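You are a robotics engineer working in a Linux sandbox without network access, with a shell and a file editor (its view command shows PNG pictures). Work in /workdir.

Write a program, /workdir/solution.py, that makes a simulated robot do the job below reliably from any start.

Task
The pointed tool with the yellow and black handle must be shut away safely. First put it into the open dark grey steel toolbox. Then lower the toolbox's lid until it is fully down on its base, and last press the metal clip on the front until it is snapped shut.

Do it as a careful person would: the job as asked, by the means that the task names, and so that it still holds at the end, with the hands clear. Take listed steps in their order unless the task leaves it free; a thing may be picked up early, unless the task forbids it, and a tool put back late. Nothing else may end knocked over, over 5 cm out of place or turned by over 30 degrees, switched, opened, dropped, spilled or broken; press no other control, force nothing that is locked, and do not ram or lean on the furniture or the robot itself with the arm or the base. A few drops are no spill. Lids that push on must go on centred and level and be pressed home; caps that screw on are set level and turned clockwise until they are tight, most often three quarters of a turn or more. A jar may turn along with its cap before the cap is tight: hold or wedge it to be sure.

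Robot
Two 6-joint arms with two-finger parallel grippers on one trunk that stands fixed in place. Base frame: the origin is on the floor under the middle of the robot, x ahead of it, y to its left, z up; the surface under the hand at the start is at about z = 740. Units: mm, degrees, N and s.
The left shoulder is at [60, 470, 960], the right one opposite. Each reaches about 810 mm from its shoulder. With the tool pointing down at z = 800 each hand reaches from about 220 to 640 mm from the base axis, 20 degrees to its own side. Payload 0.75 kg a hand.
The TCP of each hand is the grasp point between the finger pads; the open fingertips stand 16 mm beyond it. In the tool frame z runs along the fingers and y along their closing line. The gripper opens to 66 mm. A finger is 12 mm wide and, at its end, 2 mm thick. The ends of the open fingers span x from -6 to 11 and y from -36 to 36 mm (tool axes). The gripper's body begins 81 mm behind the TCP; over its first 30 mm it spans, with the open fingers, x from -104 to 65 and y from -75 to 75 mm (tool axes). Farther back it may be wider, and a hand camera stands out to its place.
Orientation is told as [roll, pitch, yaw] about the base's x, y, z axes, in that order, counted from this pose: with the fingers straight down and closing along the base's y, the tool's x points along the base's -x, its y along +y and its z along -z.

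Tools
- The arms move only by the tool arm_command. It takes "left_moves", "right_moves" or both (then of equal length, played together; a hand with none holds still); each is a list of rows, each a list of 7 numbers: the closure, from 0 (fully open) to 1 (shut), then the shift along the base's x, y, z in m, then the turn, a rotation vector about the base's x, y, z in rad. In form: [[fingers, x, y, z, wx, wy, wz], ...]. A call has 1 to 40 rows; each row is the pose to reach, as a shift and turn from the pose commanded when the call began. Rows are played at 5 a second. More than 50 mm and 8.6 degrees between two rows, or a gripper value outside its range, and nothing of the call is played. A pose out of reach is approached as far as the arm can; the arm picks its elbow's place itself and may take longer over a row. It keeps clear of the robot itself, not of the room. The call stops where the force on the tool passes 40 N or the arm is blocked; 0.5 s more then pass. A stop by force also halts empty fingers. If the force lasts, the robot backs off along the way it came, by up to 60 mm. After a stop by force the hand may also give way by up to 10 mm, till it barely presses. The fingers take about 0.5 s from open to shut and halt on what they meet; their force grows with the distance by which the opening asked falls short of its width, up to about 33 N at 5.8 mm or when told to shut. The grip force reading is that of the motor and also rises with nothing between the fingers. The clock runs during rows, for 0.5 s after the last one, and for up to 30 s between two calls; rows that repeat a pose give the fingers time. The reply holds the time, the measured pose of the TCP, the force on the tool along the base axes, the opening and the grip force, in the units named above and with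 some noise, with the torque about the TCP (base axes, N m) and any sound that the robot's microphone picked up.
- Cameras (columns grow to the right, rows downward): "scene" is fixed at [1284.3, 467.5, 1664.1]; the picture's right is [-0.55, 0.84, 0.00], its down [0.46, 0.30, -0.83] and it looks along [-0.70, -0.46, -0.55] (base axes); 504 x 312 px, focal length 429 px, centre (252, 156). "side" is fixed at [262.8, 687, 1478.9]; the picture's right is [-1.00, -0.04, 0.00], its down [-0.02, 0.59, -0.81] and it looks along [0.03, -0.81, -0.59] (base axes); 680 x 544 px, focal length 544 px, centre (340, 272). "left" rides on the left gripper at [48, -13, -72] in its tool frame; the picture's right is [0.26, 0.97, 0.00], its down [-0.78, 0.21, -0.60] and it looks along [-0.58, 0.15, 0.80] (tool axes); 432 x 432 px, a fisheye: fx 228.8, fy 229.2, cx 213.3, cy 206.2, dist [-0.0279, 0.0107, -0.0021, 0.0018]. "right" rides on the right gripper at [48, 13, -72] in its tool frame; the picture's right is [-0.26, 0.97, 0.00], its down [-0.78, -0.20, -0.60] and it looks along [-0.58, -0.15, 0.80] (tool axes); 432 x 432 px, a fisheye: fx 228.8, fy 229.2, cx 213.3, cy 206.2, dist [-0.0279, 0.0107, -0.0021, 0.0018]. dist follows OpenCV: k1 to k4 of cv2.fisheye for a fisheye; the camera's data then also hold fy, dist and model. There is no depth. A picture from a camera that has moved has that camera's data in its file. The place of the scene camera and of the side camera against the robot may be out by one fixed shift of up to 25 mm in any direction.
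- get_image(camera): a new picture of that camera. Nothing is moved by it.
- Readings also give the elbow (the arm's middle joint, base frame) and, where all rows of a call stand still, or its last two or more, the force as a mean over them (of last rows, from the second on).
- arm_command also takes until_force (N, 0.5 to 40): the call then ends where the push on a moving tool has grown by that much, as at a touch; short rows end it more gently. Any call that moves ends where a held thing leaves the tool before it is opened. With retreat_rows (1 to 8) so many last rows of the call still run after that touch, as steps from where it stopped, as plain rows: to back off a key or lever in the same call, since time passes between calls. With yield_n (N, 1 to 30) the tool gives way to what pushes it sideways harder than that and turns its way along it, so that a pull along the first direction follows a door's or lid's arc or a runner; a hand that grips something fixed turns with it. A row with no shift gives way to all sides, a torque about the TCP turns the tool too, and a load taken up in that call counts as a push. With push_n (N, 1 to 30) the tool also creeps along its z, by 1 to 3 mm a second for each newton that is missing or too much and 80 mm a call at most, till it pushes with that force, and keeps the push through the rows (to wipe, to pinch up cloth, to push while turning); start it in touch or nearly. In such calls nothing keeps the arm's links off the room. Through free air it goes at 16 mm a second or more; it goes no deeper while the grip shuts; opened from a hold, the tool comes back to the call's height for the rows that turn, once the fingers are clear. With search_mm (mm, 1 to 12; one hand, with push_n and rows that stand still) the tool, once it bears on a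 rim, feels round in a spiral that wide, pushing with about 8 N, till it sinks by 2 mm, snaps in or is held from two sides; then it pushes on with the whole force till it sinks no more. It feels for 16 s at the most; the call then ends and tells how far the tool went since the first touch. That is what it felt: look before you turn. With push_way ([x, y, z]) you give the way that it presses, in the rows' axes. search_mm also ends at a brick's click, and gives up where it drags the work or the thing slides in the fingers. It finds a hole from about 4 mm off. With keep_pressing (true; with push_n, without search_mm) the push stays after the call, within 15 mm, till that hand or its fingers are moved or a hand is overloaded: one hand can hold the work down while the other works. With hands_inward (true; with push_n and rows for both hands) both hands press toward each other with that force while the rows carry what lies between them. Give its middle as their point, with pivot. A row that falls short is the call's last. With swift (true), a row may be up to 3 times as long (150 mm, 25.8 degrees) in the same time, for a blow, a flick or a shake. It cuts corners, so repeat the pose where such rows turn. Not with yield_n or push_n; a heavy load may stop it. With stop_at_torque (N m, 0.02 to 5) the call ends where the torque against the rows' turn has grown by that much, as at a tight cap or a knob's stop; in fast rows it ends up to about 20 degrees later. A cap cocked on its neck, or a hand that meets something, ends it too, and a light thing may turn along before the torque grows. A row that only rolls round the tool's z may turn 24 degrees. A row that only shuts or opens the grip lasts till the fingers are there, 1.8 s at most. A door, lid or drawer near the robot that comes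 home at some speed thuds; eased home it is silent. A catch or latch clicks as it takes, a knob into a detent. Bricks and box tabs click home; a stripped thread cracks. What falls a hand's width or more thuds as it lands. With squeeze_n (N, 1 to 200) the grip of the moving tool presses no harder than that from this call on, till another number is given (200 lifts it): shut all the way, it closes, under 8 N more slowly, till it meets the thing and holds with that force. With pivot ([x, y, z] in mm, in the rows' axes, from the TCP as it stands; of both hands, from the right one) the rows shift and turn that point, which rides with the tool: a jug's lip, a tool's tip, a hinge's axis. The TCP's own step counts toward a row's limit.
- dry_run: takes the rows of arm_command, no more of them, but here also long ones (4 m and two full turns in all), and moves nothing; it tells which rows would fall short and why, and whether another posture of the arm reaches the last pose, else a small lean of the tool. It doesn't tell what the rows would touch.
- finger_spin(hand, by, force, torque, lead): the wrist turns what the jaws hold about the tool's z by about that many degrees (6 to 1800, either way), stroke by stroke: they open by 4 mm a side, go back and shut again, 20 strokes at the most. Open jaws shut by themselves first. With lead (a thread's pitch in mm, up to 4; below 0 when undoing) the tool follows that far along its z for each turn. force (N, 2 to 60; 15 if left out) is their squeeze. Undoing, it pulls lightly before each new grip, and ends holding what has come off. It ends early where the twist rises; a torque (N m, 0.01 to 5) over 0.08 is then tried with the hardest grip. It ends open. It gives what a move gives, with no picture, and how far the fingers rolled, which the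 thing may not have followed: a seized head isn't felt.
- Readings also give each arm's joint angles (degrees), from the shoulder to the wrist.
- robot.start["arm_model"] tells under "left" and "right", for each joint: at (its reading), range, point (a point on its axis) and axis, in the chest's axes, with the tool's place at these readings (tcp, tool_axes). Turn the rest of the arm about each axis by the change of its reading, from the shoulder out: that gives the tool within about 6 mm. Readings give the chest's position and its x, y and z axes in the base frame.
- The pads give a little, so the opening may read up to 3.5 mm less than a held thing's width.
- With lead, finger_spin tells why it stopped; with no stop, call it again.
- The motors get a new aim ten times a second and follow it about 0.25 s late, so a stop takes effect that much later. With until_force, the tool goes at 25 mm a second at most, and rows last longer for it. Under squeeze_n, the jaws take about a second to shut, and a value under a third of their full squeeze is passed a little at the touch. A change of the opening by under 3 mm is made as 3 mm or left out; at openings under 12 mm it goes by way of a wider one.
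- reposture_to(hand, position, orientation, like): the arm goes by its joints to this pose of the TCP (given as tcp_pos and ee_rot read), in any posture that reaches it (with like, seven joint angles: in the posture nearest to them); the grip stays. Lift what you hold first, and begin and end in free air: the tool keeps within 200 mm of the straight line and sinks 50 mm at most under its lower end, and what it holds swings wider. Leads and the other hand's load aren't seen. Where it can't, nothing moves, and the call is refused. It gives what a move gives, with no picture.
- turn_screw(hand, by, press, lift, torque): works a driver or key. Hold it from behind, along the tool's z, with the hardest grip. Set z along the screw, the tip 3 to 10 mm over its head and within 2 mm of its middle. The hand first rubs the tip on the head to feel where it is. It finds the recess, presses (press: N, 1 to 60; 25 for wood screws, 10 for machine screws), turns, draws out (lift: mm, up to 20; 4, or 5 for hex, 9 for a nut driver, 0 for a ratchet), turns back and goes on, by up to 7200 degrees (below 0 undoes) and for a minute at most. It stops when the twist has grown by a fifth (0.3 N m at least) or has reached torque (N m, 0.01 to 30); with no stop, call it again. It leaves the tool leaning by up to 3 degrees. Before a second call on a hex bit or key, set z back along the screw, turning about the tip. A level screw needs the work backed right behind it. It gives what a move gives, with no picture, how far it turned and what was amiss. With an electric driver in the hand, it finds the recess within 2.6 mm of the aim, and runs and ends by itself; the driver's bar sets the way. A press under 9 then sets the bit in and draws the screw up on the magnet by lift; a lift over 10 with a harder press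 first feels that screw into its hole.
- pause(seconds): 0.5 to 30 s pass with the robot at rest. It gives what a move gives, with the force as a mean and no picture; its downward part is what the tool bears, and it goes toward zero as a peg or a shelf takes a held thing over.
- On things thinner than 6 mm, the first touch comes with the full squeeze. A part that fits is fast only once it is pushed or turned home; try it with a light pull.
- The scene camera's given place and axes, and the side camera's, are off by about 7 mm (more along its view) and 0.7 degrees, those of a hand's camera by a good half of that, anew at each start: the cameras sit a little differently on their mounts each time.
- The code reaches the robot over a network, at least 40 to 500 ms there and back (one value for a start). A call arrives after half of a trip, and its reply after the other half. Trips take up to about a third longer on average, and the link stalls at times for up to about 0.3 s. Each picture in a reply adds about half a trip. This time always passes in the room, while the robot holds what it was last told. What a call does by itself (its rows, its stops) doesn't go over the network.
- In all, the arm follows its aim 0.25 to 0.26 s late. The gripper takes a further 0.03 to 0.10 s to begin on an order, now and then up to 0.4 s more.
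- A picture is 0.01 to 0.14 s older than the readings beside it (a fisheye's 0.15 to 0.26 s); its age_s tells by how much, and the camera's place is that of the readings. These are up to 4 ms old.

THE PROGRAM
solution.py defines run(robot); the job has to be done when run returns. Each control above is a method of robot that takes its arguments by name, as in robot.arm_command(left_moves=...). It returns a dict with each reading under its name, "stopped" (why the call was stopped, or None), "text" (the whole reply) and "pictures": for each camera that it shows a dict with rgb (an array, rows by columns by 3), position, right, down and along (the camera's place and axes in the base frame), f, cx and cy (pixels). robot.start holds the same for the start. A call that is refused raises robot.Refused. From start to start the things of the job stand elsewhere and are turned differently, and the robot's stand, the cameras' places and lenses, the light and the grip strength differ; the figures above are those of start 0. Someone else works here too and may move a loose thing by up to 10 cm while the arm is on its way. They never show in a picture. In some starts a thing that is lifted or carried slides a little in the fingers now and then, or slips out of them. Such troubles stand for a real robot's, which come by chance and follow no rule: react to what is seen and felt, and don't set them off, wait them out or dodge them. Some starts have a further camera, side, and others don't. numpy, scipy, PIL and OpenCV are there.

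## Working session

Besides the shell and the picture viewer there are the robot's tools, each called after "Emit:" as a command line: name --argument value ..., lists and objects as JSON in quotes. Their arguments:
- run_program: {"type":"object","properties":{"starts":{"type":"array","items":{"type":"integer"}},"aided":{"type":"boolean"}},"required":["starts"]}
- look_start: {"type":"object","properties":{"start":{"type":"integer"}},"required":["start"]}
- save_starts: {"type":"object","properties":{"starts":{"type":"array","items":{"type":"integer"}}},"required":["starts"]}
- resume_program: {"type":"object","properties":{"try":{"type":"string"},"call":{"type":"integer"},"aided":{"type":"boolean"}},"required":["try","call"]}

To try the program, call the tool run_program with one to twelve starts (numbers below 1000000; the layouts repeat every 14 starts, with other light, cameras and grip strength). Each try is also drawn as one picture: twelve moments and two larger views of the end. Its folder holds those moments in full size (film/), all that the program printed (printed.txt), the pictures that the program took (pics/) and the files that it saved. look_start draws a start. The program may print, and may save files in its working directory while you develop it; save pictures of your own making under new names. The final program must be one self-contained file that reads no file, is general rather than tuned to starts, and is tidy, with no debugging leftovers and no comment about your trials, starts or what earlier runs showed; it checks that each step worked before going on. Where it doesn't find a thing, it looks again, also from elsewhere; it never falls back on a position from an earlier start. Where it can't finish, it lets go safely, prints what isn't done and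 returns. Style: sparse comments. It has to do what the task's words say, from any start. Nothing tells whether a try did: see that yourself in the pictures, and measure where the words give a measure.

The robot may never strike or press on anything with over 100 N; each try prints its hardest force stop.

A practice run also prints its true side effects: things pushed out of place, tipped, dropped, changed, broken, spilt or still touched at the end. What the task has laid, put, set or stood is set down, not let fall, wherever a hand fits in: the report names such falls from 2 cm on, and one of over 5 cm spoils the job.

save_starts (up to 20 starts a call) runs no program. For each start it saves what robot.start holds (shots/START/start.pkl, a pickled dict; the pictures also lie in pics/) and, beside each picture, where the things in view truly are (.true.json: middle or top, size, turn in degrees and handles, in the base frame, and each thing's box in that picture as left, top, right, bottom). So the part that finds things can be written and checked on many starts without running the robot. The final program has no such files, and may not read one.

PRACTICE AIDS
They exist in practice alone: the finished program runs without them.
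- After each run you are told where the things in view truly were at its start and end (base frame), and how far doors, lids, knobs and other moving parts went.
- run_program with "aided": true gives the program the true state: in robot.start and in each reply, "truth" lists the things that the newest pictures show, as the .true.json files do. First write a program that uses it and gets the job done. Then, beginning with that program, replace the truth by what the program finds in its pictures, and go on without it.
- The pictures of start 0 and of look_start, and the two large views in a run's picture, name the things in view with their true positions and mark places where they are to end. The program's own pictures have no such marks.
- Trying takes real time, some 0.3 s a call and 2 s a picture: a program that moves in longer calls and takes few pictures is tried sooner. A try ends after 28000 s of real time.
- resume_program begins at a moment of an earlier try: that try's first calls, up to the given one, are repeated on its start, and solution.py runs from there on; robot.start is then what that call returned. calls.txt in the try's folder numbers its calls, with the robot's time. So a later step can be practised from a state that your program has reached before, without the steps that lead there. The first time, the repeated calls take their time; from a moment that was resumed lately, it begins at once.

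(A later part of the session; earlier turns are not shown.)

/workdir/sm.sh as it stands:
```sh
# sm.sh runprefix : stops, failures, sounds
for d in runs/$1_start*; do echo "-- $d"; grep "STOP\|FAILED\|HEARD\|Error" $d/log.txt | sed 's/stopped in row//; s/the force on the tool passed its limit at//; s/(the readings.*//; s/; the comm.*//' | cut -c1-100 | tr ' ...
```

Emit:
run_program --starts '[2708,3026,3011,3000,3001,3002,3003,3004,3005,3006,3007,3008]'

```text
start 2708: the program ran to its end; ended at 343 s after 176 calls; force stops 1, the hardest at 42 N; side effects: none; picture: runs/042_start2708/film.png
truly, at the start (base frame, mm): punch-down tool middle [379.0, 269.0, 752.0], turned 167.0 degrees; steel toolbox middle [483.0, -40.0, 807.0], turned -125.0 degrees; steel toolbox lid middle [613.0, -131.0, 970.0], turned to 105.0 degrees (shut 0.0, open 105.0); toolbox latch middle [319.0, -5.0, 809.0], turned to 70.0 degrees (shut 0.0, open 70.0); wire nut middle [354.0, -162.0, 755.0], turned -119.0 degrees; wire nut middle [373.0, -134.0, 755.0], turned -124.0 degrees; pull grip box middle [426.0, -92.0, 764.0], turned -127.0 degrees; screwdriver middle [390.0, -44.0, 756.0], turned -126.0 degrees; outlet box middle [542.0, 44.0, 778.0], turned -125.0 degrees
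truly, at the end (base frame, mm): steel toolbox middle [478.0, -39.0, 807.0], turned -126.0 degrees; steel toolbox lid middle [478.0, -39.0, 904.0], turned to -0.0 degrees (shut 0.0, open 105.0); toolbox latch middle [346.0, -23.0, 846.0], turned to 0.0 degrees (shut 0.0, open 70.0); white test lead middle [551.0, 424.0, 743.0]; keystone jack middle [566.0, -370.0, 755.0], turned -98.0 degrees; keystone jack middle [567.0, -401.0, 755.0], turned -107.0 degrees; keystone jack middle [571.0, -437.0, 755.0], turned -114.0 degrees; white lead first plug middle [572.0, 548.0, 746.0], turned 0.0 degrees; keystone jack middle [616.0, -404.0, 755.0], turned -97.0 degrees; jacks bin middle [615.0, -410.0, 762.0], turned -90.0 degrees; keystone jack middle [618.0, -372.0, 755.0], turned -108.0 degrees; keystone jack middle [620.0, -441.0, 755.0], turned -65.0 degrees
truly, parts that move: steel toolbox lid turns from 0 (shut) to 105 (open) degrees: 105 at the start, -0 to 105 on the way, -0 at the end; toolbox latch turns from 0 (shut) to 70 (open) degrees: 70 at the start, 0 to 70 on the way, 0 at the end; insert press power switch turns from -24 (shut) to 24 (open) degrees: -24 at the start, -24 to -24 on the way, -24 at the end; insert press handle slides from 0 (shut) to 62 (open) mm: -0 at the start, -0 to -0 on the way, -0 at the end; cell tester test button slides from 0 (shut) to 3 (open) mm: -0 at the start, -0 to -0 on the way, -0 at the end

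start 3026: the program ran to its end; ended at 308 s after 145 calls; force stops 1, the hardest at 40 N; side effects: none; picture: runs/042_start3026/film.png
truly, at the start (base frame, mm): punch-down tool middle [405.0, 162.0, 752.0], turned 178.0 degrees; steel toolbox middle [451.0, -114.0, 807.0], turned -130.0 degrees; steel toolbox lid middle [573.0, -215.0, 970.0], turned to 105.0 degrees (shut 0.0, open 105.0); toolbox latch middle [291.0, -66.0, 809.0], turned to 70.0 degrees (shut 0.0, open 70.0); wire nut middle [313.0, -225.0, 755.0], turned -123.0 degrees; wire nut middle [334.0, -199.0, 755.0], turned -128.0 degrees; pull grip box middle [390.0, -162.0, 764.0], turned -132.0 degrees; screwdriver middle [358.0, -111.0, 756.0], turned -131.0 degrees; outlet box middle [517.0, -35.0, 778.0], turned -130.0 degrees; wall plate middle [475.0, -108.0, 747.0], turned -127.0 degrees
truly, at the end (base frame, mm): steel toolbox middle [465.0, -119.0, 807.0], turned -133.0 degrees; steel toolbox lid middle [465.0, -119.0, 904.0], turned to -0.0 degrees (shut 0.0, open 105.0); toolbox latch middle [337.0, -88.0, 846.0], turned to 0.0 degrees (shut 0.0, open 70.0); keystone jack middle [566.0, -470.0, 755.0], turned -98.0 degrees; white test lead middle [551.0, 324.0, 743.0]; keystone jack middle [567.0, -501.0, 755.0], turned -107.0 degrees; keystone jack middle [571.0, -537.0, 755.0], turned -114.0 degrees; keystone jack middle [618.0, -472.0, 755.0], turned -108.0 degrees
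truly, parts that move: steel toolbox lid turns from 0 (shut) to 105 (open) degrees: 105 at the start, -0 to 105 on the way, -0 at the end; toolbox latch turns from 0 (shut) to 70 (open) degrees: 70 at the start, 0 to 70 on the way, 0 at the end; insert press power switch turns from -24 (shut) to 24 (open) degrees: -24 at the start, -24 to -24 on the way, -24 at the end; cable tester test button slides from 0 (shut) to 3 (open) mm: -0 at the start, -0 to -0 on the way, -0 at the end; insert press handle slides from 0 (shut) to 62 (open) mm: -0 at the start, -0 to -0 on the way, -0 at the end

start 3011: the program ran to its end; ended at 278 s after 131 calls; force stops 0; side effects: none; picture: runs/042_start3011/film.png
truly, at the start (base frame, mm): punch-down tool middle [409.0, 193.0, 752.0], turned 50.0 degrees; steel toolbox middle [483.0, -140.0, 807.0], turned -125.0 degrees; steel toolbox lid middle [613.0, -231.0, 970.0], turned to 105.0 degrees (shut 0.0, open 105.0); toolbox latch middle [319.0, -105.0, 809.0], turned to 70.0 degrees (shut 0.0, open 70.0); wire nut middle [354.0, -262.0, 755.0], turned -119.0 degrees; wire nut middle [373.0, -234.0, 755.0], turned -124.0 degrees; pull grip box middle [426.0, -192.0, 764.0], turned -127.0 degrees; screwdriver middle [390.0, -144.0, 756.0], turned -126.0 degrees; outlet box middle [542.0, -56.0, 778.0], turned -125.0 degrees
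truly, at the end (base frame, mm): steel toolbox middle [473.0, -138.0, 807.0], turned -127.0 degrees; steel toolbox lid middle [473.0, -138.0, 904.0], turned to -0.0 degrees (shut 0.0, open 105.0); toolbox latch middle [342.0, -121.0, 846.0], turned to 0.0 degrees (shut 0.0, open 70.0); keystone jack middle [566.0, -470.0, 755.0], turned -98.0 degrees; keystone jack middle [567.0, -501.0, 755.0], turned -107.0 degrees; white test lead middle [551.0, 324.0, 743.0]; keystone jack middle [571.0, -537.0, 755.0], turned -114.0 degrees; keystone jack middle [618.0, -472.0, 755.0], turned -108.0 degrees; keystone jack middle [616.0, -505.0, 755.0], turned -97.0 degrees
truly, parts that move: steel toolbox lid turns from 0 (shut) to 105 (open) degrees: 105 at the start, -0 to 105 on the way, -0 at the end; toolbox latch turns from 0 (shut) to 70 (open) degrees: 70 at the start, -0 to 70 on the way, 0 at the end; cable tester test button slides from 0 (shut) to 3 (open) mm: -0 at the start, -0 to -0 on the way, -0 at the end; insert press handle slides from 0 (shut) to 62 (open) mm: -0 at the start, -0 to -0 on the way, -0 at the end; cell tester test button slides from 0 (shut) to 3 (open) mm: -0 at the start, -0 to -0 on the way, -0 at the end; insert press power switch turns from -24 (shut) to 24 (open) degrees: -24 at the start, -24 to -24 on the way, -24 at the end

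start 3000: the program ran to its end; ended at 301 s after 130 calls; force stops 0; side effects: none; picture: runs/042_start3000/film.png
truly, at the start (base frame, mm): punch-down tool middle [408.0, 221.0, 752.0], turned 153.0 degrees; steel toolbox middle [457.0, -105.0, 807.0], turned -97.0 degrees; steel toolbox lid middle [615.0, -124.0, 970.0], turned to 105.0 degrees (shut 0.0, open 105.0); toolbox latch middle [296.0, -152.0, 809.0], turned to 70.0 degrees (shut 0.0, open 70.0); screwdriver middle [377.0, -153.0, 756.0], turned -98.0 degrees; pull grip box middle [432.0, -178.0, 764.0], turned -99.0 degrees; wire nut middle [405.0, -240.0, 755.0], turned -96.0 degrees; wire nut middle [402.0, -274.0, 755.0], turned -90.0 degrees; outlet box middle [469.0, -3.0, 778.0], turned -97.0 degrees; cable tie roll middle [465.0, 70.0, 753.0], turned -98.0 degrees; wall plate middle [474.0, -87.0, 747.0], turned -94.0 degrees
truly, at the end (base frame, mm): steel toolbox middle [457.0, -105.0, 807.0], turned -97.0 degrees; steel toolbox lid middle [457.0, -105.0, 904.0], turned to -0.0 degrees (shut 0.0, open 105.0); toolbox latch middle [335.0, -156.0, 846.0], turned to 0.0 degrees (shut 0.0, open 70.0); keystone jack middle [566.0, -420.0, 755.0], turned -98.0 degrees; keystone jack middle [567.0, -451.0, 755.0], turned -107.0 degrees; white test lead middle [551.0, 374.0, 743.0]; keystone jack middle [571.0, -487.0, 755.0], turned -114.0 degrees; white lead second plug middle [532.0, 523.0, 746.0], turned 0.0 degrees; white lead first plug middle [572.0, 498.0, 746.0], turned 0.0 degrees; keystone jack middle [618.0, -422.0, 755.0], turned -108.0 degrees; keystone jack middle [616.0, -454.0, 755.0], turned -97.0 degrees; jacks bin middle [615.0, -460.0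, 762.0], turned -90.0 degrees
truly, parts that move: steel toolbox lid turns from 0 (shut) to 105 (open) degrees: 105 at the start, -0 to 105 on the way, -0 at the end; toolbox latch turns from 0 (shut) to 70 (open) degrees: 70 at the start, -0 to 70 on the way, 0 at the end; white lead first plug latch tab turns from 0 (shut) to 7 (open) degrees: -0 at the start, -0 to -0 on the way, -0 at the end; insert press power switch turns from -24 (shut) to 24 (open) degrees: -24 at the start, -24 to -24 on the way, -24 at the end; insert press handle slides from 0 (shut) to 62 (open) mm: -0 at the start, -0 to -0 on the way, -0 at the end

start 3001: the program ran to its end; ended at 265 s after 124 calls; force stops 0; side effects: none; picture: runs/042_start3001/film.png
truly, at the start (base frame, mm): punch-down tool middle [460.0, 194.0, 752.0], turned -7.0 degrees; steel toolbox middle [483.0, -90.0, 807.0], turned -125.0 degrees; steel toolbox lid middle [613.0, -181.0, 970.0], turned to 105.0 degrees (shut 0.0, open 105.0); toolbox latch middle [319.0, -55.0, 809.0], turned to 70.0 degrees (shut 0.0, open 70.0); wire nut middle [354.0, -212.0, 755.0], turned -119.0 degrees; wire nut middle [373.0, -184.0, 755.0], turned -124.0 degrees; pull grip box middle [426.0, -142.0, 764.0], turned -127.0 degrees; screwdriver middle [390.0, -94.0, 756.0], turned -126.0 degrees; wall plate middle [506.0, -82.0, 747.0], turned -123.0 degrees
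truly, at the end (base frame, mm): steel toolbox middle [476.0, -88.0, 807.0], turned -126.0 degrees; steel toolbox lid middle [476.0, -88.0, 904.0], turned to -0.0 degrees (shut 0.0, open 105.0); toolbox latch middle [345.0, -72.0, 846.0], turned to 0.0 degrees (shut 0.0, open 70.0); keystone jack middle [566.0, -420.0, 755.0], turned -98.0 degrees; white test lead middle [551.0, 374.0, 743.0]; keystone jack middle [567.0, -451.0, 755.0], turned -107.0 degrees; keystone jack middle [571.0, -487.0, 755.0], turned -114.0 degrees; keystone jack middle [618.0, -422.0, 755.0], turned -108.0 degrees; keystone jack middle [616.0, -454.0, 755.0], turned -97.0 degrees; jacks bin middle [615.0, -460.0, 762.0], turned -90.0 degrees; keystone jack middle [620.0, -491.0, 755.0], turned -65.0 degrees
truly, parts that move: steel toolbox lid turns from 0 (shut) to 105 (open) degrees: 105 at the start, -0 to 105 on the way, -0 at the end; toolbox latch turns from 0 (shut) to 70 (open) degrees: 70 at the start, -0 to 70 on the way, 0 at the end; insert press power switch turns from -24 (shut) to 24 (open) degrees: -24 at the start, -24 to -24 on the way, -24 at the end; insert press handle slides from 0 (shut) to 62 (open) mm: -0 at the start, -0 to -0 on the way, -0 at the end; cell tester test button slides from 0 (shut) to 3 (open) mm: -0 at the start, -0 to -0 on the way, -0 at the end

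start 3002: the program ran to its end; ended at 295 s after 133 calls; force stops 1, the hardest at 43 N; side effects: none; picture: runs/042_start3002/film.png
truly, at the start (base frame, mm): punch-down tool middle [379.0, 269.0, 752.0], turned 167.0 degrees; steel toolbox middle [483.0, -40.0, 807.0], turned -125.0 degrees; steel toolbox lid middle [613.0, -131.0, 970.0], turned to 105.0 degrees (shut 0.0, open 105.0); toolbox latch middle [319.0, -5.0, 809.0], turned to 70.0 degrees (shut 0.0, open 70.0); wire nut middle [354.0, -162.0, 755.0], turned -119.0 degrees; wire nut middle [373.0, -134.0, 755.0], turned -124.0 degrees; pull grip box middle [426.0, -92.0, 764.0], turned -127.0 degrees; screwdriver middle [390.0, -44.0, 756.0], turned -126.0 degrees
truly, at the end (base frame, mm): punch-down tool middle [459.0, -144.0, 756.0], turned 53.0 degrees; steel toolbox middle [476.0, -39.0, 807.0], turned -127.0 degrees; steel toolbox lid middle [476.0, -39.0, 904.0], turned to -0.0 degrees (shut 0.0, open 105.0); toolbox latch middle [345.0, -22.0, 846.0], turned to 0.0 degrees (shut 0.0, open 70.0); wire nut middle [344.0, -157.0, 755.0], turned -121.0 degrees; white test lead middle [551.0, 424.0, 743.0]; keystone jack middle [566.0, -370.0, 755.0], turned -98.0 degrees; keystone jack middle [567.0, -401.0, 755.0], turned -107.0 degrees; keystone jack middle [571.0, -437.0, 755.0], turned -114.0 degrees; white lead second plug middle [532.0, 573.0, 746.0], turned 0.0 degrees; white lead first plug middle [572.0, 548.0, 746.0], turned 0.0 degrees; keystone jack middle [616.0, -405.0, 755.0], turned -97.0 degrees; jacks bin middle [615.0, -410.0, 762.0], turned -90.0 degrees; keystone jack middle [618.0, -372.0, 755.0], turned -108.0 degrees; keystone jack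 middle [620.0, -441.0, 755.0], turned -65.0 degrees
truly, parts that move: steel toolbox lid turns from 0 (shut) to 105 (open) degrees: 105 at the start, -0 to 105 on the way, -0 at the end; toolbox latch turns from 0 (shut) to 70 (open) degrees: 70 at the start, -0 to 70 on the way, 0 at the end; insert press power switch turns from -24 (shut) to 24 (open) degrees: -24 at the start, -24 to -24 on the way, -24 at the end; insert press handle slides from 0 (shut) to 62 (open) mm: -0 at the start, -0 to -0 on the way, -0 at the end; cell tester test button slides from 0 (shut) to 3 (open) mm: -0 at the start, -0 to -0 on the way, -0 at the end

start 3003: the program ran to its end; ended at 274 s after 143 calls; force stops 1, the hardest at 41 N; side effects: none; picture: runs/042_start3003/film.png
truly, at the start (base frame, mm): punch-down tool middle [435.0, 249.0, 752.0], turned 117.0 degrees; steel toolbox middle [533.0, -90.0, 807.0], turned -125.0 degrees; steel toolbox lid middle [663.0, -181.0, 970.0], turned to 105.0 degrees (shut 0.0, open 105.0); toolbox latch middle [369.0, -55.0, 809.0], turned to 70.0 degrees (shut 0.0, open 70.0); wire nut middle [404.0, -212.0, 755.0], turned -119.0 degrees; wire nut middle [423.0, -184.0, 755.0], turned -124.0 degrees; pull grip box middle [476.0, -142.0, 764.0], turned -127.0 degrees; screwdriver middle [440.0, -94.0, 756.0], turned -126.0 degrees
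truly, at the end (base frame, mm): steel toolbox middle [536.0, -92.0, 807.0], turned -126.0 degrees; steel toolbox lid middle [536.0, -92.0, 904.0], turned to -0.0 degrees (shut 0.0, open 105.0); toolbox latch middle [404.0, -77.0, 846.0], turned to 0.0 degrees (shut 0.0, open 70.0); white test lead middle [601.0, 374.0, 743.0]; keystone jack middle [617.0, -451.0, 755.0], turned -107.0 degrees
truly, parts that move: steel toolbox lid turns from 0 (shut) to 105 (open) degrees: 105 at the start, -0 to 105 on the way, -0 at the end; toolbox latch turns from 0 (shut) to 70 (open) degrees: 70 at the start, -0 to 70 on the way, 0 at the end; insert press power switch turns from -24 (shut) to 24 (open) degrees: -24 at the start, -24 to -24 on the way, -24 at the end; insert press handle slides from 0 (shut) to 62 (open) mm: -0 at the start, -0 to -0 on the way, -0 at the end; cell tester test button slides from 0 (shut) to 3 (open) mm: -0 at the start, -0 to -0 on the way, -0 at the end

start 3004: the program ran to its end; ended at 303 s after 132 calls; force stops 1, the hardest at 40 N; side effects: none; picture: runs/042_start3004/film.png
truly, at the start (base frame, mm): punch-down tool middle [412.0, 256.0, 752.0], turned 8.0 degrees; steel toolbox middle [483.0, -40.0, 807.0], turned -125.0 degrees; steel toolbox lid middle [613.0, -131.0, 970.0], turned to 105.0 degrees (shut 0.0, open 105.0); toolbox latch middle [319.0, -5.0, 809.0], turned to 70.0 degrees (shut 0.0, open 70.0); wire nut middle [354.0, -162.0, 755.0], turned -119.0 degrees; wire nut middle [373.0, -134.0, 755.0], turned -124.0 degrees; pull grip box middle [426.0, -92.0, 764.0], turned -127.0 degrees; screwdriver middle [390.0, -44.0, 756.0], turned -126.0 degrees; outlet box middle [542.0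, 44.0, 778.0], turned -125.0 degrees
truly, at the end (base frame, mm): punch-down tool middle [460.0, -138.0, 756.0], turned 53.0 degrees; steel toolbox middle [475.0, -38.0, 807.0], turned -127.0 degrees; steel toolbox lid middle [475.0, -38.0, 904.0], turned to -0.0 degrees (shut 0.0, open 105.0); toolbox latch middle [344.0, -21.0, 846.0], turned to 0.0 degrees (shut 0.0, open 70.0); wire nut middle [343.0, -156.0, 755.0], turned -121.0 degrees; white test lead middle [551.0, 424.0, 743.0]; keystone jack middle [566.0, -370.0, 755.0], turned -98.0 degrees; keystone jack middle [567.0, -401.0, 755.0], turned -107.0 degrees; keystone jack middle [571.0, -437.0, 755.0], turned -114.0 degrees; wire nut middle [363.0, -128.0, 755.0], turned -126.0 degrees; keystone jack middle [616.0, -404.0, 755.0], turned -97.0 degrees; white lead first plug middle [572.0, 548.0, 746.0], turned 0.0 degrees; jacks bin middle [615.0, -410.0, 762.0], turned -90.0 degrees; keystone jack middle [618.0, -372.0, 755.0], turned -108.0 degrees; keystone jack middle [620.0, -441.0, 755.0], turned -65.0 degrees
truly, parts that move: steel toolbox lid turns from 0 (shut) to 105 (open) degrees: 105 at the start, -0 to 105 on the way, -0 at the end; toolbox latch turns from 0 (shut) to 70 (open) degrees: 70 at the start, 0 to 70 on the way, 0 at the end; insert press power switch turns from -24 (shut) to 24 (open) degrees: -24 at the start, -24 to -24 on the way, -24 at the end; insert press handle slides from 0 (shut) to 62 (open) mm: -0 at the start, -0 to -0 on the way, -0 at the end; cell tester test button slides from 0 (shut) to 3 (open) mm: -0 at the start, -0 to -0 on the way, -0 at the end

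start 3005: the program ran to its end; ended at 323 s after 132 calls; force stops 1, the hardest at 40 N; side effects: none; picture: runs/042_start3005/film.png
truly, at the start (base frame, mm): punch-down tool middle [413.0, 198.0, 752.0], turned 121.0 degrees; steel toolbox middle [483.0, -140.0, 807.0], turned -125.0 degrees; steel toolbox lid middle [613.0, -231.0, 970.0], turned to 105.0 degrees (shut 0.0, open 105.0); toolbox latch middle [319.0, -105.0, 809.0], turned to 70.0 degrees (shut 0.0, open 70.0); wire nut middle [373.0, -234.0, 755.0], turned -124.0 degrees; wire nut middle [354.0, -262.0, 755.0], turned -119.0 degrees; pull grip box middle [426.0, -192.0, 764.0], turned -127.0 degrees; screwdriver middle [390.0, -144.0, 756.0], turned -126.0 degrees; wall plate middle [506.0, -132.0, 747.0], turned -123.0 degrees
truly, at the end (base frame, mm): steel toolbox middle [478.0, -142.0, 807.0], turned -130.0 degrees; steel toolbox lid middle [478.0, -142.0, 904.0], turned to -0.0 degrees (shut 0.0, open 105.0); toolbox latch middle [348.0, -118.0, 846.0], turned to 0.0 degrees (shut 0.0, open 70.0); white lead second plug middle [532.0, 473.0, 746.0], turned 0.0 degrees; keystone jack middle [566.0, -470.0, 755.0], turned -98.0 degrees; white test lead middle [551.0, 324.0, 743.0]; keystone jack middle [567.0, -501.0, 755.0], turned -107.0 degrees; white lead first plug middle [572.0, 448.0, 746.0], turned 0.0 degrees; keystone jack middle [571.0, -537.0, 755.0], turned -114.0 degrees; green lead second plug middle [602.0, 473.0, 746.0], turned 0.0 degrees; keystone jack middle [618.0, -472.0, 755.0], turned -108.0 degrees
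truly, parts that move: steel toolbox lid turns from 0 (shut) to 105 (open) degrees: 105 at the start, -0 to 105 on the way, -0 at the end; toolbox latch turns from 0 (shut) to 70 (open) degrees: 70 at the start, 0 to 70 on the way, 0 at the end; white lead first plug latch tab turns from 0 (shut) to 7 (open) degrees: -0 at the start, -0 to -0 on the way, -0 at the end; insert press handle slides from 0 (shut) to 62 (open) mm: -0 at the start, -0 to -0 on the way, -0 at the end; insert press power switch turns from -24 (shut) to 24 (open) degrees: -24 at the start, -24 to -24 on the way, -24 at the end; cell tester test button slides from 0 (shut) to 3 (open) mm: -0 at the start, -0 to -0 on the way, -0 at the end

start 3006: the program ran to its end; ended at 261 s after 128 calls; force stops 0; side effects: none; picture: runs/042_start3006/film.png
truly, at the start (base frame, mm): punch-down tool middle [471.0, 273.0, 752.0], turned 159.0 degrees; steel toolbox middle [533.0, -40.0, 807.0], turned -125.0 degrees; steel toolbox lid middle [663.0, -131.0, 970.0], turned to 105.0 degrees (shut 0.0, open 105.0); toolbox latch middle [369.0, -5.0, 809.0], turned to 70.0 degrees (shut 0.0, open 70.0); wire nut middle [404.0, -162.0, 755.0], turned -119.0 degrees; wire nut middle [423.0, -134.0, 755.0], turned -124.0 degrees; pull grip box middle [476.0, -92.0, 764.0], turned -127.0 degrees; screwdriver middle [440.0, -44.0, 756.0], turned -126.0 degrees
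truly, at the end (base frame, mm): steel toolbox middle [524.0, -38.0, 807.0], turned -127.0 degrees; steel toolbox lid middle [524.0, -38.0, 904.0], turned to -0.0 degrees (shut 0.0, open 105.0); toolbox latch middle [392.0, -20.0, 846.0], turned to 0.0 degrees (shut 0.0, open 70.0); white test lead middle [601.0, 424.0, 743.0]; keystone jack middle [617.0, -401.0, 755.0], turned -107.0 degrees; keystone jack middle [616.0, -370.0, 755.0], turned -98.0 degrees; keystone jack middle [621.0, -438.0, 755.0], turned -114.0 degrees
truly, parts that move: steel toolbox lid turns from 0 (shut) to 105 (open) degrees: 105 at the start, -0 to 105 on the way, -0 at the end; toolbox latch turns from 0 (shut) to 70 (open) degrees: 70 at the start, -0 to 70 on the way, 0 at the end; insert press power switch turns from -24 (shut) to 24 (open) degrees: -24 at the start, -24 to -24 on the way, -24 at the end; white lead second plug latch tab turns from 0 (shut) to 7 (open) degrees: -0 at the start, -0 to -0 on the way, -0 at the end; white lead first plug latch tab turns from 0 (shut) to 7 (open) degrees: -0 at the start, -0 to -0 on the way, -0 at the end; cell tester test button slides from 0 (shut) to 3 (open) mm: -0 at the start, -0 to -0 on the way, -0 at the end

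start 3007: the program ran to its end; ended at 279 s after 145 calls; force stops 1, the hardest at 40 N; side effects: none; picture: runs/042_start3007/film.png
truly, at the start (base frame, mm): punch-down tool middle [469.0, 219.0, 752.0], turned 3.0 degrees; steel toolbox middle [533.0, -90.0, 807.0], turned -125.0 degrees; steel toolbox lid middle [663.0, -181.0, 970.0], turned to 105.0 degrees (shut 0.0, open 105.0); toolbox latch middle [369.0, -55.0, 809.0], turned to 70.0 degrees (shut 0.0, open 70.0); wire nut middle [404.0, -212.0, 755.0], turned -119.0 degrees; wire nut middle [423.0, -184.0, 755.0], turned -124.0 degrees; pull grip box middle [476.0, -142.0, 764.0], turned -127.0 degrees; screwdriver middle [440.0, -94.0, 756.0], turned -126.0 degrees
truly, at the end (base frame, mm): punch-down tool middle [508.0, -175.0, 756.0], turned 55.0 degrees; steel toolbox middle [532.0, -90.0, 807.0], turned -128.0 degrees; steel toolbox lid middle [532.0, -90.0, 904.0], turned to -0.0 degrees (shut 0.0, open 105.0); toolbox latch middle [401.0, -71.0, 846.0], turned to 0.0 degrees (shut 0.0, open 70.0); pull grip box middle [473.0, -140.0, 764.0], turned -130.0 degrees; keystone jack middle [616.0, -420.0, 755.0], turned -98.0 degrees; white test lead middle [601.0, 374.0, 743.0]; keystone jack middle [617.0, -451.0, 755.0], turned -107.0 degrees; white lead second plug middle [582.0, 523.0, 746.0], turned 0.0 degrees
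truly, parts that move: steel toolbox lid turns from 0 (shut) to 105 (open) degrees: 105 at the start, -0 to 105 on the way, -0 at the end; toolbox latch turns from 0 (shut) to 70 (open) degrees: 70 at the start, 0 to 70 on the way, 0 at the end; insert press power switch turns from -24 (shut) to 24 (open) degrees: -24 at the start, -24 to -24 on the way, -24 at the end; insert press handle slides from 0 (shut) to 62 (open) mm: -0 at the start, -0 to -0 on the way, -0 at the end; cell tester test button slides from 0 (shut) to 3 (open) mm: -0 at the start, -0 to -0 on the way, -0 at the end

start 3008: the program ran to its end; ended at 283 s after 132 calls; force stops 1, the hardest at 40 N; side effects: none; picture: runs/042_start3008/film.png
truly, at the start (base frame, mm): punch-down tool middle [447.0, 160.0, 752.0], turned -158.0 degrees; steel toolbox middle [533.0, -140.0, 807.0], turned -125.0 degrees; steel toolbox lid middle [663.0, -231.0, 970.0], turned to 105.0 degrees (shut 0.0, open 105.0); toolbox latch middle [369.0, -105.0, 809.0], turned to 70.0 degrees (shut 0.0, open 70.0); wire nut middle [404.0, -262.0, 755.0], turned -119.0 degrees; wire nut middle [423.0, -234.0, 755.0], turned -124.0 degrees; pull grip box middle [476.0, -192.0, 764.0], turned -127.0 degrees; screwdriver middle [440.0, -144.0, 756.0], turned -126.0 degrees
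truly, at the end (base frame, mm): steel toolbox middle [537.0, -142.0, 807.0], turned -125.0 degrees; steel toolbox lid middle [536.0, -142.0, 904.0], turned to -0.0 degrees (shut 0.0, open 105.0); toolbox latch middle [405.0, -128.0, 846.0], turned to 0.0 degrees (shut 0.0, open 70.0); white lead second plug middle [582.0, 473.0, 746.0], turned 0.0 degrees; keystone jack middle [616.0, -470.0, 755.0], turned -98.0 degrees
truly, parts that move: steel toolbox lid turns from 0 (shut) to 105 (open) degrees: 105 at the start, -0 to 105 on the way, -0 at the end; toolbox latch turns from 0 (shut) to 70 (open) degrees: 70 at the start, 0 to 70 on the way, 0 at the end; insert press power switch turns from -24 (shut) to 24 (open) degrees: -24 at the start, -24 to -24 on the way, -24 at the end; insert press handle slides from 0 (shut) to 62 (open) mm: -0 at the start, -0 to -0 on the way, -0 at the end; white lead second plug latch tab turns from 0 (shut) to 7 (open) degrees: -0 at the start, -0 to -0 on the way, -0 at the end; cell tester test button slides from 0 (shut) to 3 (open) mm: -0 at the start, -0 to -0 on the way, -0 at the end
```

```bash
cd /workdir && sh sm.sh 042 | cut -c1-220 | head -120
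```

```text
-- runs/042_start2708
!!!! FAILED ('the tool has gone from under the hand',); STOP 30 6 (left hand): the held thing left the tool;!!!! FAILED ('the tool slipped out of the fingers',); STOP 168 3 (left hand): 42 N ; HEARD 168 heard: click;
-- runs/042_start3000
 HEARD 120 heard: click;
-- runs/042_start3001
 HEARD 75 heard: thud; HEARD 114 heard: click;
-- runs/042_start3002
 STOP 125 3 (left hand): 43 N ; HEARD 125 heard: click;
-- runs/042_start3003
 STOP 135 3 (left hand): 41 N ; HEARD 135 heard: click;
-- runs/042_start3004
 STOP 124 2 (left hand): 40 N ; HEARD 124 heard: click;
-- runs/042_start3005
 HEARD 85 heard: thud; STOP 124 3 (left hand): 40 N ; HEARD 124 heard: click;
-- runs/042_start3006
 HEARD 78 heard: thud; HEARD 118 heard: click;
-- runs/042_start3007
!!!! FAILED ('the tool has moved under the hand',); STOP 137 3 (left hand): 40 N ; HEARD 137 heard: click;
-- runs/042_start3008
 STOP 124 2 (left hand): 40 N ; HEARD 124 heard: click;
-- runs/042_start3011
 HEARD 80 heard: thud; STOP 94 23 (left hand): the held thing left the tool; HEARD 121 heard: click;
-- runs/042_start3026
!!!! FAILED ('the tool has moved under the hand',); STOP 137 3 (left hand): 40 N ; HEARD 137 heard: click;
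```

```bash
cd /workdir && cat mk.sh && wc -l src/*.py && ls runs | tail -15
```

```text
cat src/*.py > solution.py; [ "$1" = dbg ] && cat dbg.py >> solution.py; python3 -c "import ast;ast.parse(open('solution.py').read())"; wc -l solution.py
  174 src/a_geom.py
  349 src/b_view.py
  336 src/c_arm.py
  525 src/d_job.py
 1384 total
037_start2708
038_start2708
039_start2708
042_start2708
042_start3000
042_start3001
042_start3002
042_start3003
042_start3004
042_start3005
042_start3006
042_start3007
042_start3008
042_start3011
042_start3026
```

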